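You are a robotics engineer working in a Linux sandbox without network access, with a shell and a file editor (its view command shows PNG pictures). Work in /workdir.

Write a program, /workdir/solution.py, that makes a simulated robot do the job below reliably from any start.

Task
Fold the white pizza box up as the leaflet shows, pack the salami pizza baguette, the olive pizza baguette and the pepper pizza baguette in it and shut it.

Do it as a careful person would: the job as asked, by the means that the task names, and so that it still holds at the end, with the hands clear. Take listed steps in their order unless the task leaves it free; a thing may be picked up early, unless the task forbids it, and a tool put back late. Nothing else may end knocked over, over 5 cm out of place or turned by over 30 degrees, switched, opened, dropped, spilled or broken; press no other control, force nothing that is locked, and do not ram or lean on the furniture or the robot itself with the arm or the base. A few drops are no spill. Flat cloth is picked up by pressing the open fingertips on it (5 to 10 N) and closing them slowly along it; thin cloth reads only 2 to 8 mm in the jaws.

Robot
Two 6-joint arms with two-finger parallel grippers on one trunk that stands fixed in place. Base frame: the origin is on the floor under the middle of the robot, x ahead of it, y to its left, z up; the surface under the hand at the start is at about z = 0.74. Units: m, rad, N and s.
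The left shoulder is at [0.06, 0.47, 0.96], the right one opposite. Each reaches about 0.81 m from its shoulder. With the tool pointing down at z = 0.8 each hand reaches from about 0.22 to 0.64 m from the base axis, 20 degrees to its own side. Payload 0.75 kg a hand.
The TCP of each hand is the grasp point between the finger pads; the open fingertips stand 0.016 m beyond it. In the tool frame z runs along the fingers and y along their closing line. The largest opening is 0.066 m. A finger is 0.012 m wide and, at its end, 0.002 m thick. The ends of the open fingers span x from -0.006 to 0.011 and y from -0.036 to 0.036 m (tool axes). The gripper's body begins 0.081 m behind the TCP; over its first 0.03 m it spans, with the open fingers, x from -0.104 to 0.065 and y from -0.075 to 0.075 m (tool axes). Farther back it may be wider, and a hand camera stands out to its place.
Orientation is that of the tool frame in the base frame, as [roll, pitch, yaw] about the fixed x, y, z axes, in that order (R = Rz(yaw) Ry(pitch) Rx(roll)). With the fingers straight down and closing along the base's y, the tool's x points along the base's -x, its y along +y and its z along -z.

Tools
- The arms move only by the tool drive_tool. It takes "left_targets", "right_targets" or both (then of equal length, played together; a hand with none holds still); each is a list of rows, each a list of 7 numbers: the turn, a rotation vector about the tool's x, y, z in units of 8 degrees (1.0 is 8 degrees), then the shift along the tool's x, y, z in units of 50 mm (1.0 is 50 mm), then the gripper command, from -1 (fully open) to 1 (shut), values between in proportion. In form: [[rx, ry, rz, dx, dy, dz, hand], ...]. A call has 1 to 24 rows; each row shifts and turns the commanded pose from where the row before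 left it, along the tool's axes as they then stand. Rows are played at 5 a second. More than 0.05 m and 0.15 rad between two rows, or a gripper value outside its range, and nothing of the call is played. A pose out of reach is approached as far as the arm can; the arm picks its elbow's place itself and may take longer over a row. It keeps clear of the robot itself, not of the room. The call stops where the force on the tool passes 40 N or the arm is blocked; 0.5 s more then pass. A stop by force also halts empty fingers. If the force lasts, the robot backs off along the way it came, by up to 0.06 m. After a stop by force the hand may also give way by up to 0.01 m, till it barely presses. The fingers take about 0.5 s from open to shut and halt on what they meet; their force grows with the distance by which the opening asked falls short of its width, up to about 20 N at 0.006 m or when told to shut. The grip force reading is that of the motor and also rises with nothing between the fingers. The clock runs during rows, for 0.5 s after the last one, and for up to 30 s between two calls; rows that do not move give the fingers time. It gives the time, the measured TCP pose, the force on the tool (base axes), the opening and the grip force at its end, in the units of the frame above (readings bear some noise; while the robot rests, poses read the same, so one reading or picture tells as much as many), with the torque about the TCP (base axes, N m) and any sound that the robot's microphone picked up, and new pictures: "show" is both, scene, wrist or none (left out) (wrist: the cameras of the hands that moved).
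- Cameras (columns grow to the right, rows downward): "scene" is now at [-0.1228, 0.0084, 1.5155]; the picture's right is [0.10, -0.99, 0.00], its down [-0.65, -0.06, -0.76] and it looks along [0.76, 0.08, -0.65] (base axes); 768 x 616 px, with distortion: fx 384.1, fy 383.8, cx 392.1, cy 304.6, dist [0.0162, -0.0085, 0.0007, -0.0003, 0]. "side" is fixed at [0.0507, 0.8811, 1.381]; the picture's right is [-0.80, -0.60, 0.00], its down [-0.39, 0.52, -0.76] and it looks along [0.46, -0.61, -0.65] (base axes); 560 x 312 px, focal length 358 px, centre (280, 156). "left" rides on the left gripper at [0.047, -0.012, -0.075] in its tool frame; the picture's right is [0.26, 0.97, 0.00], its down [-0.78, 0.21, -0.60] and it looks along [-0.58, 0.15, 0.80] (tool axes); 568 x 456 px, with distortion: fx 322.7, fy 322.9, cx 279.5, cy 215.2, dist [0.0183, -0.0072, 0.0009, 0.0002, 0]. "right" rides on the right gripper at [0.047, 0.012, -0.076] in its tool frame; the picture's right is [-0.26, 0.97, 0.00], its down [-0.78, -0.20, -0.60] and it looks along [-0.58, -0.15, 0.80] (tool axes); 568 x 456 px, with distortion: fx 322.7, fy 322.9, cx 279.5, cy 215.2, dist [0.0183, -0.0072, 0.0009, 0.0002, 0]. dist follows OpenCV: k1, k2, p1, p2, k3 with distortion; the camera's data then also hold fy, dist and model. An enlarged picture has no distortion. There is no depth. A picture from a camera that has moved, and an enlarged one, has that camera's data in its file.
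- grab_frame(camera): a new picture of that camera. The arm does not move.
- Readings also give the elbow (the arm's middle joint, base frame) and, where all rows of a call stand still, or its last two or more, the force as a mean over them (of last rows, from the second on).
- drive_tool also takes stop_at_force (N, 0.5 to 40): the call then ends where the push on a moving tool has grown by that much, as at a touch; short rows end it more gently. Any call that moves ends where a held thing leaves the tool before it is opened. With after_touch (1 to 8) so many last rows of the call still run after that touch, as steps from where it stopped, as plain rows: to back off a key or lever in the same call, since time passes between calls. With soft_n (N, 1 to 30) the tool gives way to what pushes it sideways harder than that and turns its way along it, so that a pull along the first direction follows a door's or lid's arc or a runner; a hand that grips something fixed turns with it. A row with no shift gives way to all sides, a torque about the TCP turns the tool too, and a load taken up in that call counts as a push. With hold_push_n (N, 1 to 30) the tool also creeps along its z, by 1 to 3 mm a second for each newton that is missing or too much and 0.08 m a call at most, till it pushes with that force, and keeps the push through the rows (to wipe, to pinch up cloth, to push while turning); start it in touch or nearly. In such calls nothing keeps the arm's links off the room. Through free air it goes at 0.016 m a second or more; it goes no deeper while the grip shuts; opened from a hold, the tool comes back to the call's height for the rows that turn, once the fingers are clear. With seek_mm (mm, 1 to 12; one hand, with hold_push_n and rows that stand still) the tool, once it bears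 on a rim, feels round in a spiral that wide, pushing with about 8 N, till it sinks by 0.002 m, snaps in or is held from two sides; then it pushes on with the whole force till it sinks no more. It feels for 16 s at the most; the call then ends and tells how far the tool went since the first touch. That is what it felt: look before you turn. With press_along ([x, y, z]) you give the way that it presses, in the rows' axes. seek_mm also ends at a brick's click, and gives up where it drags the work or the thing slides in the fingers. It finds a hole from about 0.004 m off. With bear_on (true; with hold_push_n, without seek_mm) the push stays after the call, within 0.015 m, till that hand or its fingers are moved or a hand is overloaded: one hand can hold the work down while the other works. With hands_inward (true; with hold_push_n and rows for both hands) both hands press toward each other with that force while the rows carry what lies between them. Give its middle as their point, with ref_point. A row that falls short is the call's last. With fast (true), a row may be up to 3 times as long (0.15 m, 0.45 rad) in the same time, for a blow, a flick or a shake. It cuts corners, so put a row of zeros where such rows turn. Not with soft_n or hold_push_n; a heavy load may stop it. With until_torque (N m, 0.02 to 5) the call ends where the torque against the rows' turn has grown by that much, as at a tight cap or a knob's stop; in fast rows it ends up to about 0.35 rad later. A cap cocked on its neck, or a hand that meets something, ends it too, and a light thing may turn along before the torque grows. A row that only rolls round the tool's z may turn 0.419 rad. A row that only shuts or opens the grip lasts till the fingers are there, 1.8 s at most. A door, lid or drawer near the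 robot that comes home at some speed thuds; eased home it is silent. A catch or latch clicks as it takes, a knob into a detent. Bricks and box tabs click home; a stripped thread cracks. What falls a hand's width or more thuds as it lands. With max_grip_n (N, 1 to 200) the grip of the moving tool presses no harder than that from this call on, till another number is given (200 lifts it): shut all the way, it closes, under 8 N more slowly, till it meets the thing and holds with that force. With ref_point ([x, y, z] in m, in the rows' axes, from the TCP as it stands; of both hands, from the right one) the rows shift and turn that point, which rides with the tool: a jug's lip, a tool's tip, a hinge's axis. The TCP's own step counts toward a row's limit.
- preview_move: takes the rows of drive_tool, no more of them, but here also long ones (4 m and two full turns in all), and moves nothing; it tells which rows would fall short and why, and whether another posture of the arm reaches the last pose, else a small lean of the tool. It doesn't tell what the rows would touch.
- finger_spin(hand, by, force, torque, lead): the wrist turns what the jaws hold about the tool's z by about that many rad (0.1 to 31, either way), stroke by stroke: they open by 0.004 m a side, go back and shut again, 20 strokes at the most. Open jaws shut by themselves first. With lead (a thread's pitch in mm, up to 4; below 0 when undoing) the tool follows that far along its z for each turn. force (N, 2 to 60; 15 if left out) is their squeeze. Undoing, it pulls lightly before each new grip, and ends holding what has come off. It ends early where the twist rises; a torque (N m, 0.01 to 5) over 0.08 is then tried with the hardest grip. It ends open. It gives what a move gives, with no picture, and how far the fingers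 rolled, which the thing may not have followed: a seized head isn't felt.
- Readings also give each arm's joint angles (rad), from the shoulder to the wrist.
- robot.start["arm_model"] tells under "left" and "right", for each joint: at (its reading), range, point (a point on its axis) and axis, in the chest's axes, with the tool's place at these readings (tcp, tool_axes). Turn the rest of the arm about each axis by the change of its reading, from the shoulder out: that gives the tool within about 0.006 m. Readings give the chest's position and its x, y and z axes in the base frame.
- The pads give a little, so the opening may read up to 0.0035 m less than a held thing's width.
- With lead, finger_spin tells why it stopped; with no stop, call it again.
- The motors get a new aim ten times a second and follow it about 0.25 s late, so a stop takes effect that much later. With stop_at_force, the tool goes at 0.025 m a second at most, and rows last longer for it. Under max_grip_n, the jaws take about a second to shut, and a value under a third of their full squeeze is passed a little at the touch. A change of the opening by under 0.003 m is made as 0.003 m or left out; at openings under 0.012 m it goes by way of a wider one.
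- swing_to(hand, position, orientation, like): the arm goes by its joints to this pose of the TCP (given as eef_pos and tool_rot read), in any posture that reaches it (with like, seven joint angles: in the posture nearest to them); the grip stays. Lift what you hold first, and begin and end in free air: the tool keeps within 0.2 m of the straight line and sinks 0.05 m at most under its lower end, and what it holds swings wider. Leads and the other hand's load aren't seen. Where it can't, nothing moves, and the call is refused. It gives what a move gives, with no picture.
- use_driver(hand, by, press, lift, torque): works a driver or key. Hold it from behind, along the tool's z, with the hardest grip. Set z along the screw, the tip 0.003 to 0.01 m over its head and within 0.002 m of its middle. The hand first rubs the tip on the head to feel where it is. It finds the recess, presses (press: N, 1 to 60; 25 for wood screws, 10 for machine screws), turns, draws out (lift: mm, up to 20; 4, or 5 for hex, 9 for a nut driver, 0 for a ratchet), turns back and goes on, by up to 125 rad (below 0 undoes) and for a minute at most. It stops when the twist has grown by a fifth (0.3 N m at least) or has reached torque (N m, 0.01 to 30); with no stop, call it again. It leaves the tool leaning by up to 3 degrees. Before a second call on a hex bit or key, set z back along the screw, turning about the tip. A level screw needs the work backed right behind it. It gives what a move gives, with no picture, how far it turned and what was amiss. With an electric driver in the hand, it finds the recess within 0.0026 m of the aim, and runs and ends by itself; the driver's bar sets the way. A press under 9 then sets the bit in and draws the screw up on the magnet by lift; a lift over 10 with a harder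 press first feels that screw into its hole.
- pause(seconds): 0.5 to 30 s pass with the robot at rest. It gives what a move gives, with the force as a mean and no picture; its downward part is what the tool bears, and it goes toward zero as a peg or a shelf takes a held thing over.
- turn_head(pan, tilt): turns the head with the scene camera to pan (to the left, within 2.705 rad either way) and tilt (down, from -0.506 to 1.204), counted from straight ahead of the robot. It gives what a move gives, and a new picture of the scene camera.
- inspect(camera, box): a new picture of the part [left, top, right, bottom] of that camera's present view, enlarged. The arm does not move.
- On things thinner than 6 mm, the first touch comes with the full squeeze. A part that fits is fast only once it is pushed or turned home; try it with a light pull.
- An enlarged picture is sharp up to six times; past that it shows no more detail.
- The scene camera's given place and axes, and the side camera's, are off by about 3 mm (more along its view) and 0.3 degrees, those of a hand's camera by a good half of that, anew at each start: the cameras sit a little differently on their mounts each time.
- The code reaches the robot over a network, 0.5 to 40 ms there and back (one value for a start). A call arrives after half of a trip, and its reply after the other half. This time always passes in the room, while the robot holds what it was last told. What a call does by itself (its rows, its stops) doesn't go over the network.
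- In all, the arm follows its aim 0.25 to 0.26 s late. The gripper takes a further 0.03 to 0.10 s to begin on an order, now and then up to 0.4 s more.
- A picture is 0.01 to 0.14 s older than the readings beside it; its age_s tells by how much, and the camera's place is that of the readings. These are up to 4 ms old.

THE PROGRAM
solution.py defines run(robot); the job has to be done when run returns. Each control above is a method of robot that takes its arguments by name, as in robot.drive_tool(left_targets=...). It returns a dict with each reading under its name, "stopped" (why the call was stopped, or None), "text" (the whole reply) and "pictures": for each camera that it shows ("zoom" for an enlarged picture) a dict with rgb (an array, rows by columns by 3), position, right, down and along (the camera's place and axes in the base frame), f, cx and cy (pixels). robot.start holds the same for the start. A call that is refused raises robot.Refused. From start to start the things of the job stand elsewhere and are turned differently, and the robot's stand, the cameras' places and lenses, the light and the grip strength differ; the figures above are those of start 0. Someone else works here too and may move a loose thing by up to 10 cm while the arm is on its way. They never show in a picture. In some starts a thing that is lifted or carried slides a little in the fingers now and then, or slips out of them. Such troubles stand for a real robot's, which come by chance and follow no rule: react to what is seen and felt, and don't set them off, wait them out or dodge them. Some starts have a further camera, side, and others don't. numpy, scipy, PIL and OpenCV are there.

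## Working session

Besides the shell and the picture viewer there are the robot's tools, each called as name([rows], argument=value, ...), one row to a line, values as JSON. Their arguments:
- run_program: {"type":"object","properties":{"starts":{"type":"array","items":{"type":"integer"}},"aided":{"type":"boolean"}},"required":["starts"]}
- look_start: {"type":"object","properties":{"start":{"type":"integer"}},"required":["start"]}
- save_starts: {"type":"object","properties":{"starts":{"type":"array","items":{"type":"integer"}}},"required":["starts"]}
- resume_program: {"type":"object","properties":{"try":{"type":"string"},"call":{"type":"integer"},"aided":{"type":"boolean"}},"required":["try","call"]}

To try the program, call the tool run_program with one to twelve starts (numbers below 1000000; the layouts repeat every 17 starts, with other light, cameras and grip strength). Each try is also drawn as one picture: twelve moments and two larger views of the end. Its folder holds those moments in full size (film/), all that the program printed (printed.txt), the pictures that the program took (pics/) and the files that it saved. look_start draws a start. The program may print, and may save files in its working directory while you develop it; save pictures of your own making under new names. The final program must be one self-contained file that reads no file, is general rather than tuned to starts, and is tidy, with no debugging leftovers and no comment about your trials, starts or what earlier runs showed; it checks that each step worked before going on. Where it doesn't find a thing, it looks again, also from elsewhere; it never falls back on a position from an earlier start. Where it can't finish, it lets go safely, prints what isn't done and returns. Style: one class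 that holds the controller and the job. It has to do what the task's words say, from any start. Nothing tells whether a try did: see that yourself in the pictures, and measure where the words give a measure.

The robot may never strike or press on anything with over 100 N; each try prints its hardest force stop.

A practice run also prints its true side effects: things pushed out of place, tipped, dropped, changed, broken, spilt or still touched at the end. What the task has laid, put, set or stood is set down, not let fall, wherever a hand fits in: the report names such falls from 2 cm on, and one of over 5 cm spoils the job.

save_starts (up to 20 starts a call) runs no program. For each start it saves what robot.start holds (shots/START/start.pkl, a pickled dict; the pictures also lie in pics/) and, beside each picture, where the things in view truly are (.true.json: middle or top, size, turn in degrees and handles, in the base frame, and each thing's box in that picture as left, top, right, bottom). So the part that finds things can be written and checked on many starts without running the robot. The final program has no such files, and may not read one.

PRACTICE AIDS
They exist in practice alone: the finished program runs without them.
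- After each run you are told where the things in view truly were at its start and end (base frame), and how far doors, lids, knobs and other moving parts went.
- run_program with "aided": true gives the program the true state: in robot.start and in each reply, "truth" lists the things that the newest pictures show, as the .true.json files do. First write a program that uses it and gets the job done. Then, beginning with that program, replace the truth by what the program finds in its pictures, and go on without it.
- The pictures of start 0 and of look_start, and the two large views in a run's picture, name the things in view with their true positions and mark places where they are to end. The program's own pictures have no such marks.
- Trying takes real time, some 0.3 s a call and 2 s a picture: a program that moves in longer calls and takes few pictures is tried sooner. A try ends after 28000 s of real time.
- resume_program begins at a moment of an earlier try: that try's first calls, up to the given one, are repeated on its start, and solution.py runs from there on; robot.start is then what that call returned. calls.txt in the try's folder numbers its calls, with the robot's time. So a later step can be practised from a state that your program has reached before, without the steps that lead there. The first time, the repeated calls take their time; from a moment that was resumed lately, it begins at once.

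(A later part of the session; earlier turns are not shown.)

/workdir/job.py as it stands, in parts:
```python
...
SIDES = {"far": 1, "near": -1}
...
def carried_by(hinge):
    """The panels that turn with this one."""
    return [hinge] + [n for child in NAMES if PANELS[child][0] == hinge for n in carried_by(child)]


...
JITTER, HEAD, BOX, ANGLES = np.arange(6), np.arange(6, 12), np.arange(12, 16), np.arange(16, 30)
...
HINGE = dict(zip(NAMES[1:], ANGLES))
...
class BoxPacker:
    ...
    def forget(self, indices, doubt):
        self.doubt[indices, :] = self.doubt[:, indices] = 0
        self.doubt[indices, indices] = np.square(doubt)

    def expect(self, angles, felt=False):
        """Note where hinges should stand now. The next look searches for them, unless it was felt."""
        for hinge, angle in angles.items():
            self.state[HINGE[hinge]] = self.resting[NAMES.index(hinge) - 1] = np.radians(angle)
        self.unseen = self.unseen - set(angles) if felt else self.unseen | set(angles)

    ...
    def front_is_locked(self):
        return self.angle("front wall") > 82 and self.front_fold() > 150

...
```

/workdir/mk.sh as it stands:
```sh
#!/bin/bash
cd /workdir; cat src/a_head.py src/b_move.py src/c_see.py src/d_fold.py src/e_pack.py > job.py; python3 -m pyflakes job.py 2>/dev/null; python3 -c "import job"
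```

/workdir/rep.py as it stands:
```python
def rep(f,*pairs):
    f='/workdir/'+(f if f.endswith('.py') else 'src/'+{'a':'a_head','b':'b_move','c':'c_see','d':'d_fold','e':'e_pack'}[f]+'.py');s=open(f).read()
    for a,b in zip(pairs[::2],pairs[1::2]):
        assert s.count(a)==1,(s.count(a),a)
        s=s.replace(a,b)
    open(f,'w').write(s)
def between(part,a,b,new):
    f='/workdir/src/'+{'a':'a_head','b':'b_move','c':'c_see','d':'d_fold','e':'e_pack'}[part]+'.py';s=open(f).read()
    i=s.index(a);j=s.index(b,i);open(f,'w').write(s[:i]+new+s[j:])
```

```bash
cd /workdir && cat src/d_fold.py
```

```text
    # ---- Holding and bending card ----

    def on_panel(self, panel, spot, angles=None):
        """Where a spot (x, y, z) of the flat drawing is at these hinge angles, and the panel's turn."""
        turn, shift = panel_frames({**self.angles(), **(angles or {})})[panel]
        return shift + turn @ spot, turn

    def grip_on(self, panel, spot, way, angles=None, flipped=True):
        """The pose that pinches a panel. Spot and the fingers' heading are those of the flat drawing."""
        point, turn = self.on_panel(panel, vec(*spot, 0), angles)
        return point, turn @ Rz(way) @ LEVEL @ Rz(180 * flipped), 0.0

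    def take(self, arm, pose, opening=0.034):
        self.approach(arm, (*pose[:2], opening))
        self.pinch(arm)

    def crease(self, arm, pose, start, peak, rest, seconds):
        """Bend a pinched panel far past its place, let the crease set, and ease it back."""
        self.follow(arm, [pose(angle) for angle in steps(start, peak, 4)])
        self.wait(seconds)
        self.check_pinch(arm)
        self.follow(arm, [pose(angle) for angle in steps(peak, rest, 4)])

    def stands_at(self, place, slack):
        return np.hypot(*(self.state[BOX[:2]] - place)) < slack and abs(self.state[BOX[3]]) < 5 * slack

    def folding_place(self, least=0.402, inset=0.08):
        """A place at the table's edge that both arms reach, with room for the flat blank."""
        return max(least, self.edge + inset), np.clip(0.2, self.free[0] + 0.23, self.free[1] - 0.41)

    # ---- Leaflet, step 2: the side walls ----

    def wall_spot(self):
        """Where along a side wall the left hand works, so that its wrist stays well bent."""
        return np.clip(0.25 - self.state[BOX[1]], -0.075, 0.06)

    def way_to_edge(self):
        """How far the blank has to slide for its near wall to overhang the table's edge."""
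        x, y = self.folding_place(0.426, 0.133)
        return vec(x - 0.1065 - self.to_room((-0.1065, self.wall_spot(), 0))[0], y - self.state[BOX[1]], 0)

    def drag_blank(self):
        arm, point = self.left, vec(-0.02, 0.085, 0.011)
        self.approach(arm, (point, self.facing(arm, point, 0), 0.06))
        way = self.way_to_edge()
        self.drag(arm, way, 8)
        self.state[BOX[:3]] += way
        self.clear_view(arm, {})

    def tip_blank(self):
        """The left hand pins the far wall down while the right one tips the blank up about it."""
        self.restore_blank()
        wall, hinge = self.angle("near side") + 3, vec(0.1065, 0, CARD / 2)

        def pose(rise):
            for way in range(52, 53 + int(rise / 2)):
                angles = {"near side": wall - 0.7 * rise}
                point, tool, _ = self.grip_on("near side", (-0.1245, -0.128), way, angles)
                point, tool = hinge + Ry(rise) @ (point - hinge), Ry(rise) @ tool
                if self.reaches(self.right, point, tool):
                    break
            return point, tool, 0.0

        self.take(self.right, pose(0), 0.04)
        self.approach(self.left, (vec(0.118, 0.04, 0.011), DOWN, 0.0))
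        self.press_down(self.left, 12, bear_on=True)
        self.follow(self.right, [pose(rise) for rise in np.r_[steps(0, 52, 2.5), steps(52, 27, 2.5)]])
        self.regain(self.left)
        self.shift(self.left, (0.02, 0, 0.06))
        self.follow(self.right, [pose(rise) for rise in steps(27, 0, 2.5)])
        self.let_go(self.right)
        self.park(self.right)
        self.clear_view(self.left, {"far side": 16, "near side": 82})

    def at_foot(self, side, y, lean, width, opening, lift=0.0):
        """One fingertip on the bottom at a wall's foot, the other one this far beyond it."""
        sense = SIDES[side]
        tool = Ry(-sense * lean) @ JAWS_X
        return (*by_finger(-sense, vec(sense * 0.1, y, 0.008 + lift), tool, width)[:2], opening)

    def raise_side(self, side):
        """With one finger pressed on the bottom, the other draws a wall's edge in.

        A low wall is wedged in the jaws and rolled up with the hand; it springs back by half.
        A steeper one stands up between them and can be creased.
        """
        arm, wall = self.left, f"{side} side"
        if side == "far":
            self.restore_blank()
            self.attempt("lift the far wall off the table", lambda: self.angle(wall) > 9, self.tip_blank)
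        elif self.angle(wall) < LOW_WALL or self.way_to_edge()[0] > 0.01:
            self.attempt("bring the blank to the table's edge",
                         lambda: (np.abs(self.way_to_edge()) < (0.007, 0.02, 1)).all(), self.drag_blank)
        y, low = self.wall_spot(), self.angle(wall) < LOW_WALL
        lean, force, grip = (ROLL[side][0], 6, 8) if low else (0, 10, 200)
        span = 0.004 + WALL * cosd(self.angle(wall) - lean) if low else 0.015
        pose = partial(self.at_foot, side, y, lean)
        self.approach(arm, pose(0.06, 0.06), pose(0.06, 0.06, 0.065))
        self.press_down(arm, force)
        squeeze = [pose(max(opening, span), opening) for opening in steps(0.06, max(span - 0.008, 0.013), 0.004)]
        self.follow(arm, squeeze + squeeze[-1:] * 2, hold_push_n=force, max_grip_n=grip, may_stop=True)
        if self.width(arm) > 0.022:
            self.roll_wall(side, y, lean)
        else:
            self.crease_wall(side, y)

    def roll_wall(self, side, y, first):
        arm, wall, last = self.left, f"{side} side", ROLL[side][1]
        pose, width = partial(self.at_foot, side, y), self.width(arm)
        self.follow(arm, [pose(lean, width, arm.opening) for lean in steps(first, last, 2.4)],
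                    hold_push_n=6, may_stop=True)
        self.set_jaws(arm, [arm.opening] * 10, hold_push_n=6, bear_on=True, may_stop=True)
        self.wait(20)
        self.follow(arm, [pose(last - 17, width, OPEN, 0.01)], max_grip_n=200)
        self.regain(arm)
        self.follow(arm, [pose(0, width, OPEN, 0.06)])
        self.clear_view(arm, {wall: 0.58 * (self.angle(wall) + last - first)})

    def crease_wall(self, side, y):
        """Bend a wall till it stays up, then take it nearer its edge so that the hand clears the bottom."""
        arm, wall, sense = self.left, f"{side} side", SIDES[side]

        def bent(angle, out=0.134):
            pose = self.grip_on(wall, (sense * out, y), 90 + 90 * sense, {wall: angle}, sense > 0)
            return moved(pose, (0, 0, 0.002))

        self.regain(arm)
        self.follow(arm, [bent(90, 0.113)] * 4, may_stop=True)
        self.check_pinch(arm)
        self.crease(arm, partial(bent, out=0.113), 90, 130, 80, 10)
        self.set_jaws(arm, [0.024] * 3)
        self.follow(arm, [(*bent(80)[:2], 0.024)], stride=0.007)
        self.pinch(arm)
        if not self.stands_at(self.folding_place(), 0.01):
            self.carry(self.folding_place(), [arm], [bent(80)])
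        self.crease(arm, bent, 80, 144, 86, 40)
        self.check_pinch(arm)
        self.let_go(arm)
        self.expect({wall: 83}, felt=True)
        self.clear_view(arm, {})

    # ---- Step 3: the ears ----

    def near_wall_grip(self, angle):
        y = -0.05 if self.front_is_locked() else 0.035
        return self.grip_on("near side", (-0.132, y), -20, {"near side": angle})

    def fetch_box(self, place):
        pose = self.near_wall_grip(self.angle("near side") + 1)
        self.take(self.left, pose, 0.028)
        self.carry(place, [self.left], [pose])
        self.let_go(self.left)
        self.clear_view(self.left, {})

    def restore_blank(self):
        """Bring the half-folded blank back to where it is worked on, if it has strayed."""
        if not self.stands_at(self.folding_place(), 0.025):
            self.fetch_box(self.folding_place())

    def fold_back_ear(self, side):
        ear, wall, sense = f"{side} back ear", f"{side} side", SIDES[side]

        def pose(angle):
            return self.grip_on(ear, (sense * 0.1335, 0.149), 90 + 90 * sense, {ear: angle, wall: 85})

        self.take(self.left, pose(self.angle(ear)), 0.03)
        self.crease(self.left, pose, self.angle(ear), 150, 84, 20)
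        self.let_go(self.left, 0.024)
        self.clear_view(self.left, {ear: 82, wall: 84})

    def fold_front_ear(self, side):
        """Sweep an ear in with the shut fingers, as the wrist can't turn that far here."""
        arm, ear, sense = self.left, f"{side} front ear", SIDES[side]

        def pose(angle, lift=0.0, off=0.009):
            point = self.on_panel(ear, vec(sense * 0.156, -0.1433, -off), {ear: angle})[0]
            point[2] = 0.05 + lift
            farthest = point + 0.02 * unit(point - self.to_box(SHOULDER[arm.name]))
            tool = self.leaning(arm, farthest, Rx(-27) @ JAWS_X_FLIPPED)
            return point + 0.02 * tool[:, 2], tool, 0.0

        start = self.angle(ear)
        self.approach(arm, pose(start, 0, 0.018), pose(start, 0.05, 0.018))
        self.follow(arm, [pose(angle) for angle in steps(start, 133, 9)])
        self.wait(20)
        self.follow(arm, [pose(angle) for angle in steps(133, 60, 10)] + [pose(60, 0.05)])
        self.clear_view(arm, {ear: 88, f"{side} side": 84})

    def open_ears(self):
        return [(side, end) for end in ("back", "front") for side in SIDES
                if self.angle(f"{side} {end} ear") < 72]

    def fold_ears(self):
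        self.restore_blank()
        point = vec(0, -0.19, 0.011)
        pose = point, self.facing(self.right, point, 36), 0.04
        self.approach(self.right, pose, moved(pose, (0, 0, 0.06)))
        self.press_down(self.right, 8, bear_on=True)
        for side, end in self.open_ears():
            (self.fold_back_ear if end == "back" else self.fold_front_ear)(side)
        self.lift_off(self.right)
        self.clear_view(self.right, {})

    # ---- Steps 4 to 6: the front wall ----

    def front_fold(self):
        return self.angle("wall top") + self.angle("inner wall")

    def raise_front(self):
        """The right hand's fingers roll the front up and over. The left one holds the near wall and
        leans it in, which keeps its ear below the fold."""
        left, right = self.arms
        rise, fold = self.angle("front wall"), self.front_fold()

        def pushing(rise, fold, out=0.092, off=0.005):
            point = self.on_panel("inner wall", vec(-0.07, -0.1065 - out, -off), front_angles(rise, fold))[0]
            point[2] = max(point[2], 0.008)
            return point, self.facing(right, point, 38), 0.0

        y = self.folding_place()[1]
        place = self.folding_place(0.375 + np.clip(y - 0.1, 0, 0.027))[0], np.clip(0.19, y - 0.09, y)
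        held = self.near_wall_grip(self.angle("near side") + 1)
        self.take(left, held, 0.03)
        if rise < 20:
            if not self.stands_at(self.folding_place(), 0.013):
                self.carry(self.folding_place(), [left], [held])
            beside = moved(pushing(0, 0, 0.095), (0, -0.032, 0.008))
            self.approach(right, moved(beside, (0, 0, 0.018)), moved(beside, (0, 0, 0.06)))
            self.shift(left, (0.009, 0, 0.06), stride=0.01)
            self.follow(right, [beside, pushing(0, 0, 0.095)], stride=0.008)
        else:
            self.carry(place, [left], [held])
            self.approach(right, pushing(rise, fold, off=0.018))
        held = moved(self.near_wall_grip(99), (0, 0, -0.002))
        self.follow(left, [held], stride=0.01)
        rises = steps(max(rise, 5), 90, 4)
        self.carry(place, self.arms, [held, [pushing(angle, fold) for angle in rises]], 1 - cosd(rises))
        self.follow(right, [pushing(90, angle, 0.083) for angle in (fold, *steps(fold, 120, 4))])
        point = self.hand(right)[0]
        away = heading(point - self.to_box(SHOULDER["right"]))
        self.follow(right, [(point, self.leaning(right, point, Rz(away + turn) @ Ry(-lean) @ DOWN), 0.0)
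                            for turn, lean in ((0, 25), (-30, 45))])
        self.wait(30)
        self.let_go(left, 0.03, 0.07)
        squared = {f"{side} {part}": 90 for side in SIDES for part in ("side", "front ear")}
        self.expect({**front_angles(87, 115), **squared})
        self.unseen -= set(FRONT[1:])
        self.clear_view(left, {})
        if self.angle("front wall") < 75:
            raise RuntimeError("the front wall has fallen back")

    def lock_front(self):
        self.raise_front()
        self.tuck_front()

    def tuck_front(self):
        """The left hand straddles the front, squeezes the inner wall down and rocks it till the tabs click."""
        (left, right), x = self.arms, 0.045
        pitch = next((pitch for pitch in range(0, 30, 3)
                      if self.reaches(left, vec(x, -0.108, 0.01), Rx(3) @ Ry(-pitch) @ DOWN)), 30)

        def pose(fold, lift=0.0, gap=0.004):
            point = self.on_panel("inner wall", vec(x, -0.2036, -0.0025), front_angles(90, fold))[0]
            return by_finger(1, point + (0, 0, lift), Rx(-3) @ Ry(-pitch) @ DOWN, point[1] + 0.108 + gap)

        self.approach(left, pose(105, 0.025, 0.011), pose(105, 0.06, 0.011))
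        self.follow(left, [pose(105, 0, 0.011)] + [pose(fold) for fold in (110, 114, 118)], stride=0.008)
        aside = vec(-0.085, -0.125, 0.085), self.hand(right)[1], 0.006
        self.follow(right, [aside, self.backed(right, aside, 0.06)])
        self.heard = ""
        self.follow(left, [pose(fold, -0.003) for fold in steps(118, 136, 5)], may_stop=True)
        self.check_place(left, 0.018, "the fingers have landed on the front wall")
        self.wait(20)
        self.follow(left, [pose(fold, -0.004, 0.002) for fold in (*steps(136, 160, 5), 160, 160)], may_stop=True)
        self.wait(20)
        self.follow(left, [(*pose(fold, 0, 0)[:2], 0.0) for fold in (165, 170, 175, 180, 180, 180)]
                    + [(*pose(180, lift, 0)[:2], 0.0) for lift in (0.002, 0.004, 0.006, 0.008, 0.008)],
                    may_stop=True)
        for swing in range(10, 19):
            for tool in (Rx(roll) @ Ry(-pitch) @ DOWN for roll in (-swing, 3)):
                point = by_finger(-1, vec(x, -0.108, 0.013), tool, self.width(left))[0]
                self.follow(left, [(point, tool, 0.0)] * 3, stride=0.002, may_stop=True)
            if self.heard.count("click") >= 2:
                break
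        self.expect(front_angles(90, 180) if "click" in self.heard else front_angles(50, 115))
        self.follow(left, [(vec(x, -0.116, 0.018), Ry(-pitch) @ DOWN, OPEN)], stride=0.003, may_stop=True)
        self.let_go(left, OPEN, 0.07)
        self.park(left)
        self.clear_view(right, {})

    def front_is_locked(self):
        return self.angle("front wall") > 82 and self.front_fold() > 150

    # ---- Steps 7 and 8: the lid, its wings and its flap ----

    def holding_grip(self):
        return self.grip_on("near side", (-0.133, -0.045), 47, {"near side": 90})

    def can_hold(self, place):
        """Whether the right hand gets at the box in this place and stays clear of the platform."""
        offset = vec(*(place - self.state[BOX[:2]]), 0) @ self.box_frame()[1] + HOLD_DOWN + (0, 0.008, 0)
        q = self.solve(self.right, *moved(self.holding_grip(), offset)[:2])
        return within(q, JOINT_RANGE) and arm_frames("right", q)[0][0] > PLATFORM_FRONT + HAND_ROOM

    def hold_box(self, place, slack=0.012):
        """Pinch the near wall with the right hand, bring the box to a place and hold it down."""
        arm = self.right
        if not self.holds(arm):
            if not self.can_hold(self.state[BOX[:2]]):
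                self.fetch_box(self.lid_place())
            self.take(arm, self.holding_grip(), 0.027)
            self.shift(arm, HOLD_DOWN)
        self.look()
        if not self.stands_at(place, slack):
            self.shift(arm, -HOLD_DOWN)
            self.carry(place, [arm], [self.hand(arm)])
            self.shift(arm, HOLD_DOWN)
            self.look()

    def release_box(self):
        if self.holds(self.right):
            self.let_go(self.right, back=0.075)
            self.clear_view(self.right, {})

    def lid_place(self):
        return max(0.41, self.edge + 0.09), np.clip(0.17, self.free[0] + 0.125, self.free[1] - 0.33)

    def flap_grip(self, x, back, lid, flap):
        return self.grip_on("flap", (x, 0.3755), -68, {"back wall": back, "lid": lid, "flap": flap})

    def raise_lid(self):
        """Slip a finger under the flap while the blank is rolled, pinch it and draw the lid up."""
        left, right = self.arms
        x, start = -0.04, self.angle("back wall")

        def under(rise, opening=0.045):
            edge = self.on_panel("flap", vec(x, 0.3995, 0), {"back wall": 0.55 * rise, "lid": 0.45 * rise, "flap": 0})
            tool = Rx(-45 - rise / 3) @ Ry(-22) @ DOWN
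            return (*by_finger(1, edge[0], tool, max(opening, CARD), 0.022)[:2], opening)

        if start + self.angle("lid") < 12:
            place = self.lid_place()
            self.hold_box((place[0], np.clip(self.free[1] - 0.6, self.free[0] + 0.125, place[1])))
            beside, beneath = (by_finger(1, vec(x, *at), under(0)[1], 0.045) for at in ((0.41, 0.015), (0.381, 0.006)))
            self.approach(left, moved(beside, (0, 0.008, 0.025)), moved(beside, (0, -0.01, 0.08)))
            held, pivot = self.hand(right), vec(0.13, 0, 0)
            rolled = [(pivot + Ry(roll) @ (held[0] - HOLD_DOWN - pivot), Ry(roll) @ held[1], 0.0)
                      for roll in range(0, 16, 3)]
            self.follow(right, rolled[1:])
            self.follow(left, [beside, beneath], stride=0.008)
            self.follow(right, rolled[-2::-1] + [held])
            self.follow(left, [under(rise) for rise in steps(3, 30, 3)]
                        + [under(30, opening) for opening in (0.037, 0.029, 0.021, 0.013, 0, 0, 0)])
            self.check_pinch(left)
            start = 16.5
        else:
            self.hold_box(self.lid_place())
            self.take(left, self.flap_grip(x, start, self.angle("lid"), self.angle("flap")), 0.04)
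        backs = steps(start, 90, 2.5)
        poses = [self.flap_grip(x, back, 13.5 + back / 8, 0) for back in backs]
        self.carry(self.lid_place(), self.arms, [poses, self.hand(right)], steps(0, 1, 1 / len(backs)))
        self.follow(left, [self.flap_grip(x, 90, lid, 0) for lid in (27, 30, 33)])
        self.wait(20)
        self.check_pinch(left)
        self.follow(left, [self.flap_grip(x, back, 0.4 * back, 0) for back in steps(85, 50, 5)])
        self.let_go(left, 0.04, 0.05)
        self.clear_view(left, {"back wall": 42, "lid": 20, "flap": 0})

    def lid_slope(self):
        return self.angle("back wall") + self.angle("lid")

    def hold_open_box(self):
        self.attempt("raise the lid", lambda: self.lid_slope() > 45, self.raise_lid)
        self.hold_box(self.lid_place())

    def lid_toward(self, share, *goals):
        """The lid's two hinge angles, this share of the way to a slope that suits the wrist."""
        return {hinge: np.interp(share, (0, 1), (self.angle(hinge), goal))
                for hinge, goal in zip(("back wall", "lid"), goals)}

    def fold_wing(self, side):
        wing, sense = f"{side} wing", SIDES[side]
        self.hold_open_box()

        def pose(angle):
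            slant, share = (28, 0) if side == "near" else (np.clip(angle / 4, 0, 28), angle / 60 - 1)
            return self.grip_on(wing, (sense * 0.1255, 0.3215), -90 - sense * slant,
                                {wing: angle, **self.lid_toward(share, 43, 16)})

        self.take(self.left, pose(self.angle(wing)), 0.04)
        self.crease(self.left, pose, self.angle(wing), 151, 95, 50)
        self.let_go(self.left, 0.024, 0.075)
        self.clear_view(self.left, {wing: 84, **{name: self.angle(name) for name in ("back wall", "lid", "flap")}})

    def fold_flap(self):
        self.hold_open_box()
        start = self.angle("flap")

        def pose(angle):
            return self.flap_grip(0.02, *self.lid_toward((angle - start) / 50, 42, 13).values(), angle)

        self.take(self.left, pose(start), 0.04)
        self.crease(self.left, pose, start, 145, 95, 40)
        self.let_go(self.left, 0.03, 0.05)
        self.clear_view(self.left, {"back wall": 42, "lid": 16, "flap": 83})
```

```bash
cd /workdir && cat src/e_pack.py; cat /tmp/pin.py; cat /tmp/ld.py
```

```text
    # ---- Packing ----

    def from_room(self, point, tool, opening):
        return self.to_box(point), self.box_frame()[1].T @ tool, opening

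    def baguette_grip(self, arm, point, yaw, pitch):
        """The open jaws round a baguette's middle, leaning along it toward the shoulder."""
        along = Rz(yaw)[:, 0] * np.sign(Rz(yaw)[:, 0] @ (point - SHOULDER[arm.name]))
        tip = point + (0, 0, TRAY_FLOOR + 0.006 + 0.004 * sind(pitch))
        return self.from_room(tip, Rz(heading(along)) @ Ry(-pitch) @ DOWN, OPEN)

    def slot_grip(self, arm, kind, pitch, box):
        turn = rotmat((0, 0, box[3]))
        slot = box[:3] + turn @ vec(SLOTS[kind], 0, 0.002)
        return (*self.baguette_grip(arm, slot, heading(turn[:, 1]), pitch)[:2], 0.0)

    def packing_way(self, kind, point, yaw, box, margins=(0.016, 0)):
        """The arm and the least pitch with which one grip takes a baguette to its slot, if any."""
        for margin, pitch, arm in product(margins, (0, 10, 18, 26), self.arms):
            shoulder = self.to_box(SHOULDER[arm.name])
            poses = self.baguette_grip(arm, point, yaw, pitch), self.slot_grip(arm, kind, pitch, box)
            if all(self.reaches(arm, tip + margin * unit(tip - shoulder) + (0, 0, lift), tool)
                   for tip, tool, _ in poses for lift in (0, LIFT)):
                return arm, pitch
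        return None

    def arrange(self, food):
        """Move the box, and the tray as little as will do, till each baguette can go to its slot."""
        room = self.tray[0][0] - self.edge - 0.06 if self.tray else 0
        shifts = product(np.linspace(0, -max(room, 0), 13), np.linspace(0, 0.14 * bool(self.tray), 15), [0])
        for margin, shift in product((0.016, 0.004), sorted(map(np.array, shifts), key=np.linalg.norm)):
            box = vec(max(0.378, self.edge + 0.075), self.free[0] + shift[1] + 0.124, self.state[BOX[2]], 0)
            if box[1] < min(self.free[1] - 0.3, 0.29) and all(
                    self.packing_way(kind, point + shift * self.on_tray(point), yaw, box, [margin])
                    for kind, (point, yaw) in food.items()):
                self.move_box(box[:2])
                if shift.any():
                    self.drag_tray(shift)
                return
        raise RuntimeError("a baguette is out of reach")

    def move_box(self, place):
        if self.stands_at(place, 0.008):
            return
        if np.hypot(*(place - SHOULDER["right"][:2])) > 0.79 or not self.can_hold(place):
            self.fetch_box(place)
        else:
            self.hold_box(place, 0.008)
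            self.release_box()

    def on_tray(self, point):
        return bool(self.tray) and outside(((point - self.tray[0]) @ Rz(self.tray[1]))[:2], TRAY) < 0

    def tray_stroke(self, shift, food):
        """The arm, its pose on a free strip of the tray's floor, and as much of a shift as it reaches."""
        middle, yaw = self.tray
        strips = middle + np.outer(np.arange(0, -0.08, -0.002), Rz(yaw)[:, 0])
        room = np.min([np.full(len(strips), 0.04)]
                      + [outside(((strips - point) @ Rz(turn))[:, :2], SAUCE) for point, turn in food], 0)
        for share, strip, pitch, arm in product((1, 0.7, 0.4), strips[room > room.max() - 0.0005],
                                                (0, 8, 16, 24), self.arms[::-1]):
            poses = [self.from_room(strip + way + (0, 0, 0.012), Rz(yaw) @ Ry(-pitch) @ DOWN, 0.06)
                     for way in (0, share * shift)]
            if all(self.reaches(arm, *pose[:2]) for pose in poses):
                return arm, poses[0], share * shift
        raise RuntimeError("the tray is out of reach")

    def drag_tray(self, shift):
        """Slide the tray by two fingertips that press on its floor."""
        food = self.find_food().values()
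        if not self.tray:
            raise RuntimeError("the tray can't be made out")
        middle, (arm, pose, shift) = self.tray[0], self.tray_stroke(shift, food)
        hover = moved(pose, (0, 0, 0.07))
        self.travel(arm, self.solve(arm, *hover[:2]), hover[2])
        view = self.hand_view(arm)
        for point, yaw in food:
            if outside(((self.to_room(pose[0]) - point) @ Rz(yaw))[:2], SAUCE) < 0.03:
                self.check_unmoved(view, point, yaw, 0.012)
        self.arrive(arm, moved(pose, (0, 0, 0.02)))
        self.follow(arm, [pose], stride=0.006)
        self.drag(arm, shift, 9)
        self.park(arm)
        self.tray[0] = middle + shift / 2
        self.find_food()
        self.tray_moved = self.tray_moved + (self.tray[0] - middle if self.tray else shift)

    def sight_baguette(self, view, point, yaw):
        """Place a baguette exactly by a hand's camera."""
        matches = self.outlines(view, view.sauce, SAUCE, point, 0.03, yaw + np.arange(-12, 13), SAUCE_HEIGHT, 0.001)
        if not matches or matches[0][0] < 0.2:
            raise RuntimeError("the baguette isn't where it was")
        return matches[0][1:]

    def sight_leaning(self, view, point, yaw):
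        """Place a baguette that rests on something, by fitting both its ends along the scene camera's
        rays till its outline suits the hand's view as well. None if it lies flat."""
        spots = np.array(list(product(steps(-0.08, 0.08, 0.0055), steps(-0.03, 0.03, 0.0032))))
        inner, outer = (np.abs(outside(spots, SAUCE) - at) < 0.003 for at in (-0.003, 0.003))
        spots, weights = spots[inner | outer], (inner / inner.sum() - outer / outer.sum())[inner | outer]
        ray = unit(self.food_view.place - point)
        ends = point + (0, 0, SAUCE_HEIGHT) + 0.025 * ray + np.outer((-0.06, 0.06), Rz(yaw)[:, 0])
        spread = np.kron(np.eye(2), 0.007**2 * np.eye(3) + 0.04**2 * np.outer(ray, ray))
        for _ in range(12):
            guesses = self.random.multivariate_normal(ends.ravel(), spread, 3000).reshape(-1, 2, 3)
            along = unit(guesses[:, 1] - guesses[:, 0])
            rims = guesses.mean(1, keepdims=True) + spots @ np.stack([along, unit(np.cross((0, 0, 1), along))], 1)
            scores = sum(sample(v.sauce, project(v.picture, self.camera(v, self.state), rims)) @ weights / 2
                         for v in (self.food_view, view))
            best = guesses[np.argsort(scores)[-80:]]
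            ends, spread = best.mean(0), 1.5 * np.cov(best.reshape(-1, 6).T)
        if scores.max() < 0.3 or self.to_box(ends)[:, 2].max() < SAUCE_HEIGHT + 0.024:
            return None
        return ends.mean(0) - (0, 0, SAUCE_HEIGHT), heading(ends[1] - ends[0])

    def check_unmoved(self, view, point, yaw, slack):
        if abs((self.sight_baguette(view, point, yaw)[0] - point) @ Rz(yaw)[:, 1]) > slack:
            raise RuntimeError("a baguette has moved")

    def descend(self, arm, pose):
        """Come straight down with empty fingers, and on by as much as the arm stays above the pose."""
        self.follow(arm, [pose], stride=0.006)
        above = self.hand(arm, self.joints(arm))[0][2] - pose[0][2]
        if above > 0.003:
            self.shift(arm, (0, 0, -min(above, 0.005)), stride=0.003)

    def grasp_baguette(self, arm, point, yaw, pitch):
        hover = moved(self.baguette_grip(arm, point, yaw, pitch), (0, 0, LIFT))
        self.travel(arm, self.solve(arm, *hover[:2]), OPEN)
        view = self.hand_view(arm)
        leaning = self.sight_leaning(view, point, yaw)
        point, yaw = leaning or self.sight_baguette(view, point, yaw)
        grip = self.baguette_grip(arm, point, yaw, pitch)
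        self.arrive(arm, moved(grip, (0, 0, JUST_ABOVE)))
        if not leaning:
            self.check_unmoved(self.hand_view(arm), point, yaw, 0.006)
        self.descend(arm, grip)
        self.set_jaws(arm, [0] * 8, max_grip_n=4.5)
        self.follow(arm, [moved(self.hand(arm), (0, 0, 0.003))] * 5, may_stop=True)
        self.shift(arm, (0, 0, LIFT), stride=0.012)
        self.check_load(arm)

    def check_load(self, arm):
        if not 0.036 < self.width(arm) < 0.054:
            raise RuntimeError("the baguette isn't in the hand")

    def make_room(self, arm, slot):
        """Open the jaws between the two baguettes in the box, so that the third one fits there."""
        self.approach(arm, moved(slot, (0, 0, LIFT)), moved(slot, (0, 0, LIFT)))
        self.arrive(arm, moved(slot, (0, 0, JUST_ABOVE)))
        self.descend(arm, slot)
        self.set_jaws(arm, [*steps(0, 0.063, 0.005), 0.063], max_grip_n=200)
        if self.width(arm) < 0.058:
            raise RuntimeError("the baguettes don't give way")
        self.set_jaws(arm, [0.05] * 2)
        self.shift(arm, (0, 0, LIFT), stride=0.012)

    def pack(self, kind):
        """Take one baguette from the tray and set it down in its slot."""
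        self.placed.discard(kind)
        self.look()
        food = self.find_food()
        wanted = {name: food[name] for name in SLOTS if name in food and name not in self.placed}
        if kind not in wanted:
            raise RuntimeError(f"the {kind} baguette is not to be seen")
        if not all(self.packing_way(name, *at, self.state[BOX]) for name, at in wanted.items()):
            self.arrange(wanted)
            wanted = self.find_food()
        way = kind in wanted and self.packing_way(kind, *wanted[kind], self.state[BOX])
        if not way:
            raise RuntimeError(f"the {kind} baguette is out of reach")
        arm, pitch = way
        slot = self.slot_grip(arm, kind, pitch, self.state[BOX])
        if len(self.placed) == 2 and np.abs(self.to_box(wanted[kind][0])[:2]).max() > 0.16:
            self.make_room(arm, slot)
        self.grasp_baguette(arm, *wanted[kind], pitch)
        height = max(LIFT, self.hand(arm)[0][2] - slot[0][2])
        for _ in range(2):
            self.follow(arm, [moved(slot, (0, 0, height))], stride=0.015)
            self.look()
        self.arrive(arm, moved(slot, (0, 0, JUST_ABOVE)))
        self.check_load(arm)
        self.follow(arm, [slot], stride=0.005)
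        self.set_jaws(arm, [0.058] * 4, max_grip_n=200)
        self.placed.add(kind)
        self.shift(arm, (0, 0, LIFT), stride=0.012)
        self.clear_view(arm, {})

    def is_packed(self, kind):
        """Whether the baguette was set down and food, not bare card, is seen in its slot."""
        if kind not in self.placed:
            return False
        view = self.zoom_on(self.card_points(), 0.05)
        spots = self.to_room([(SLOTS[kind], y, SAUCE_HEIGHT) for y in np.arange(-0.045, 0.045, 0.001)])
        return sample(view.card, project(view.picture, self.camera(view, self.state), spots)).mean() < 0.6

    # ---- Step 9: shutting ----

    def behind_lid(self, back, lid, out=0.09, off=0.005):
        """The left hand's shut fingers on the outside of the lid, this far out from its hinge."""
        point = self.on_panel("lid", vec(0, 0.1559 + out, -off), {"back wall": back, "lid": lid})[0]
        slope = back + lid
        tool = Rx(min(slope - 132, -22 - 0.6 * np.clip(slope - 135, 0, 25))) @ Ry(-15) @ DOWN
        return point, self.leaning(self.left, point, tool), 0.0

    def push_lid(self, first, last, out):
        self.follow(self.left, [self.behind_lid(90, lid, out) for lid in steps(first, last, 3)])
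        self.check_place(self.left, 0.011, "the lid catches")

    def lower_lid(self):
        """Push the lid over while the right hand holds the near wall, leaned out for the wing to enter."""
        left, right = self.arms
        self.attempt("fold the flap in", lambda: self.angle("flap") > 70, self.fold_flap)
        self.hold_box((self.edge + 0.125, np.clip(self.free[1] - 0.5, self.free[0] + 0.125, self.lid_place()[1])))
        back, lid = self.angle("back wall"), self.angle("lid")
        self.approach(left, self.behind_lid(back, lid, 0.15, 0.025), self.behind_lid(back, lid, 0.18, 0.055))
        self.follow(left, [self.behind_lid(back + (90 - back) * share, lid + (25 - lid) * share, 0.15 - 0.06 * share)
                           for share in steps(0, 1, 0.08)])
        point, tool, _ = self.hand(right)
        self.follow(right, [(point - (0.002, 0, 0), Ry(-5) @ tool, 0.0)] * 4, max_grip_n=10)
        self.push_lid(25, 38, 0.09)
        self.let_go(right, 0.024, 0.09)

    def shut_lid(self):
        """The left hand pushes the lid down; the right one backs the box and tucks the flap in."""
        left, right = self.arms

        def at_front(y, z):
            return vec(-0.02, y, z), Rx(40) @ JAWS_X_FLIPPED, 0.0

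        if self.lid_slope() < 128:
            self.lower_lid()
            self.follow(right, [at_front(-0.135, 0.08), at_front(-0.13, 0.04)])
            self.arrive(right, at_front(-0.114, 0.035))
        else:
            self.approach(right, at_front(-0.114, 0.035), at_front(-0.14, 0.06))
            self.approach(left, self.behind_lid(90, 38, 0.09, 0.015))
        for first, last in ((38, 45), (45, 51), (51, 57)):
            self.push_lid(first, last, 0.09)
        self.follow(left, [self.behind_lid(90, 57 + k, 0.09 + 0.008 * k) for k in range(1, 11)])
        self.follow(right, [at_front(-0.125, 0.04)])
        self.arrive(right, at_front(-0.125, 0.07))
        self.push_lid(67, 76, 0.17)
        self.follow(right, [at_front(-0.092, 0.07)], stride=0.005)
        self.push_lid(76, 84, 0.17)
        self.follow(right, [at_front(-0.125, 0.07), at_front(-0.125, 0.04)])
        self.follow(left, [self.behind_lid(90, lid, 0.17) for lid in steps(84, 93, 2)])
        self.expect(dict.fromkeys(carried_by("back wall"), 90))
        self.wait(10)
        self.shift(left, (0, 0, 0.035), stride=0.01)
        self.follow(right, [at_front(-0.114, 0.035)], stride=0.005)
        self.square_back_wall()
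        self.shift(right, (0, -0.02, 0.06))
        self.park(right)
        self.wait(10)
        self.clear_view(left, {})

    def square_back_wall(self):
        """Push the back wall upright, which slides the lid fully to the front."""
        tool = self.hand(self.left)[1]
        above, behind = (vec(0, 0.135, 0.085), tool, 0.0), (vec(0, 0.13, 0.038), tool, 0.0)
        self.follow(self.left, [above, behind])
        self.shift(self.left, (0, -0.031, 0), stride=0.004)
        self.wait(10)
        self.follow(self.left, [behind, above])

    def is_shut(self):
        return self.lid_slope() > 174 and self.angle("flap") > 45

    # ---- The job ----

    def survey(self):
        """Find the box and the table, and learn the arms' errors from views of the flat blank."""
        for arm in self.arms:
            self.park(arm)
        self.find_box()
        self.measure_table(self.zoom_on(self.card_points(), 0.2))
        self.find_food()
        views = {"left": [((-0.05, 0.26, 0.11), Rx(-45) @ Ry(-22) @ DOWN), ((0.06, 0.1, 0.09), Ry(-45) @ JAWS_X),
                          ((-0.08, 0.08, 0.08), Ry(40) @ JAWS_X), ((0, -0.08, 0.08), JAWS_X_FLIPPED)],
                 "right": [((-0.05, -0.2, 0.15), Rz(60) @ Ry(-38) @ DOWN),
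                           ((-0.06, -0.12, 0.08), Rx(27) @ JAWS_X_FLIPPED)]}
        for arm in self.arms:
            for point, tool in views[arm.name]:
                q = self.solve(arm, vec(*point), self.leaning(arm, vec(*point), tool))
                if within(q, JOINT_EASE) and self.gaps(arm, [(q, OPEN)])[0] > 0.025:
                    self.travel(arm, q, OPEN)
                    self.look(arm)
            self.park(arm)
        self.surveyed = True

    def withdraw(self, arm):
        """Set down a baguette if one is held, open the jaws and draw the hand back."""
        self.regain(arm)
        loaded = arm.opening == 0 and self.width(arm) > 0.03
        if loaded:
            drop = max(self.hand(arm)[0][2] - 0.01, 0)
            self.shift(arm, (0, 0, -drop), stride=0.004, stop_at_force=6, may_stop=True)
        opening = 0.06 if loaded else min(OPEN, self.width(arm) + 0.018)
        self.set_jaws(arm, [opening] * 3, max_grip_n=200, may_stop=True)
        self.follow(arm, [self.backed(arm, self.hand(arm), 0.07)], stride=0.012, may_stop=True)

    def stand_back(self):
        """Let go of everything and park the arms, as far as each of them can."""
        for move, arm in product((self.withdraw, self.park), self.arms):
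            if np.abs(arm.aim - PARKED).max() > 0.1:
                with suppress(RuntimeError):
                    move(arm)

    def back_off(self):
        self.stand_back()
        self.unseen.update(HINGE)
        self.find_box()

    def attempt(self, aim, done, step):
        """Repeat a step until a look shows it done, backing off whenever it misses."""
        for _ in range(TRIES):
            if done():
                return
            try:
                step()
            except RuntimeError as miss:
                print(f"Trying to {aim}: {miss}.")
                self.back_off()
        if not done():
            raise RuntimeError(f"could not {aim}")

    def plan(self):
        """What is to be done in order: its name, how to tell that it is done, and how to do it."""
        def stands(hinge, least):
            return lambda: self.angle(hinge) > least

        return [
            ("survey the table", lambda: self.surveyed, self.survey),
            ("raise the near side wall", stands("near side", 72), partial(self.raise_side, "near")),
            ("raise the far side wall", stands("far side", 77), partial(self.raise_side, "far")),
            ("set the near side wall upright", stands("near side", 77), partial(self.raise_side, "near")),
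            ("fold the ears in", lambda: not self.open_ears(), self.fold_ears),
            ("lock the front wall", self.front_is_locked, self.lock_front),
            ("raise the lid", lambda: self.lid_slope() > 45, self.raise_lid),
            ("fold the near wing in", stands("near wing", 81.5), partial(self.fold_wing, "near")),
            ("fold the far wing in", stands("far wing", 81.5), partial(self.fold_wing, "far")),
            ("fold the flap in", stands("flap", 74), self.fold_flap),
            ("let go of the box", lambda: not self.holds(self.right), self.release_box),
            *[(f"pack the {kind} baguette", partial(self.is_packed, kind), partial(self.pack, kind))
              for kind in SLOTS],
            ("put the tray back", lambda: np.linalg.norm(self.tray_moved) < 0.02,
             lambda: self.drag_tray(-self.tray_moved)),
            ("shut the lid", self.is_shut, self.shut_lid),
        ]

    def run(self):
        plan = self.plan()
        for number, step in enumerate(plan):
            try:
                self.attempt(*step)
            except RuntimeError as failure:
                self.stand_back()
                print(f"Stopped: {failure}. Not done: {', '.join(aim for aim, *_ in plan[number:])}.")
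                return
        print("The box is folded, packed and shut.")


def run(robot):
    BoxPacker(robot).run()
import sys,time,re;sys.path.insert(0,'/tmp')
from ld import *
import job_ctx17
for run in sys.argv[1:]:
    n6=[int(l.split()[0]) for l in open(f'/workdir/runs/{run}/log.txt') if '== 6 ' in l][0]
    res={0:[],1:[]}
    R=[r for r in recs(run,'box') if r['n']>n6 and r['truth'] and r['args'][0]<0.03 and not r['unseen']]
    for r in R[::3]:
        for k,cls in enumerate((job_ctx17.BoxPacker,BoxPacker)):
            s,v=make(r,cls);sh=[]
            o=s.refine
            def ref(*a):
                x=o(*a);sh.append(x[2]);return x
            s.refine=ref
            ok=s.fit_box(v,0.02,0.0)
            e=(s.state[BOX]-r['truth'][0])
            res[k].append((sh[-1],e[0]*1000,e[1]*1000,np.degrees(e[3]),s.angle('near side'),s.angle('far side')))
    print(run[9:],len(res[0]),*[f"| share {np.mean(a[:,0]):.2f} err {a[:,1:4].mean(0).round(1)} sd {a[:,1:4].std(0).round(1)} NS {a[:,4].min():.0f}-{a[:,4].max():.0f} FS {a[:,5].min():.0f}" for a in map(np.array,res.values())],flush=True)
import sys;sys.path.insert(0,'/workdir')
import pickle,glob,cv2,numpy as np
from job import *
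import job
from types import SimpleNamespace
def recs(run,*kinds): return [r for r in pickle.load(open(f'/tmp/rec_{run}.pkl','rb')) if r['kind'] in kinds]
def make(r,cls=BoxPacker):
    s=cls.__new__(cls);s.state=r['state'].copy();s.doubt=r['doubt'].copy();s.unseen=set(r['unseen']);s.resting=r['resting'].copy();s.reading=r['reading'];s.random=np.random.default_rng(0)
    s.left,s.right=s.arms=[SimpleNamespace(name=n) for n in SHOULDER]
    arm={'left':s.left,'right':s.right,None:None}[r['arm']]
    return s,s.make_view({**r['pic'],'rgb':np.ascontiguousarray(cv2.imread(r['file'])[...,::-1])},arm)
```

```bash
cd /workdir && python3 - <<'E'
from rep import rep
rep('c','''        if self.front_is_locked():
            self.expect({"near side": 90, "far side": 90}, felt=True)
        loose = {name for hinge in self.unseen for name in carried_by(hinge)}
        loose = np.array([hinge in loose for hinge in HINGE])
        self.forget(ANGLES, np.where(loose, 0.2, 0.05))
''','''        fixed = [f"{side} side" for side in SIDES] * bool(self.front_is_locked())
        self.expect(dict.fromkeys(fixed, 90), felt=True)
        loose = {name for hinge in self.unseen for name in carried_by(hinge)}
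        loose = np.array([hinge in loose for hinge in HINGE])
        self.forget(ANGLES, np.select([loose, np.isin(list(HINGE), fixed)], [0.2, 0.015], 0.05))
''')
E
./mk.sh; ls /tmp/rec_*.pkl; time python3 /tmp/pin.py 085_start155 086_start170 086_start174
```

```text
/tmp/rec_085_start123.pkl
/tmp/rec_085_start154.pkl
/tmp/rec_085_start155.pkl
/tmp/rec_085_start158.pkl
/tmp/rec_085_start159.pkl
/tmp/rec_085_start161.pkl
/tmp/rec_085_start162.pkl
/tmp/rec_085_start163.pkl
/tmp/rec_085_start164.pkl
/tmp/rec_085_start166.pkl
/tmp/rec_085_start167.pkl
/tmp/rec_085_start500003.pkl
/tmp/rec_086_start170.pkl
/tmp/rec_086_start171.pkl
/tmp/rec_086_start172.pkl
/tmp/rec_086_start173.pkl
/tmp/rec_086_start174.pkl
/tmp/rec_086_start175.pkl
/tmp/rec_086_start176.pkl
/tmp/rec_086_start177.pkl
/tmp/rec_086_start178.pkl
/tmp/rec_086_start179.pkl
/tmp/rec_086_start180.pkl
/tmp/rec_086_start181.pkl
155 15 | share 0.87 err [-2.1 -5.6 -0.2] sd [0.8 0.4 0.2] NS 61-91 FS 87 | share 0.87 err [-2.  -5.6 -0.2] sd [1.  0.4 0.1] NS 61-90 FS 87
170 11 | share 0.81 err [-4.6  7.7  0.4] sd [0.7 0.5 0.1] NS 56-74 FS 85 | share 0.86 err [-4.   7.8  0.4] sd [0.7 0.4 0.2] NS 88-91 FS 88
174 11 | share 0.76 err [-0.1 -3.5 -0.3] sd [1.3 1.1 0.1] NS 62-90 FS 88 | share 0.76 err [-0.3 -3.7 -0.3] sd [0.6 0.8 0.1] NS 89-90 FS 89
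real	0m17.226s
user	0m25.856s
sys	0m0.895s
```

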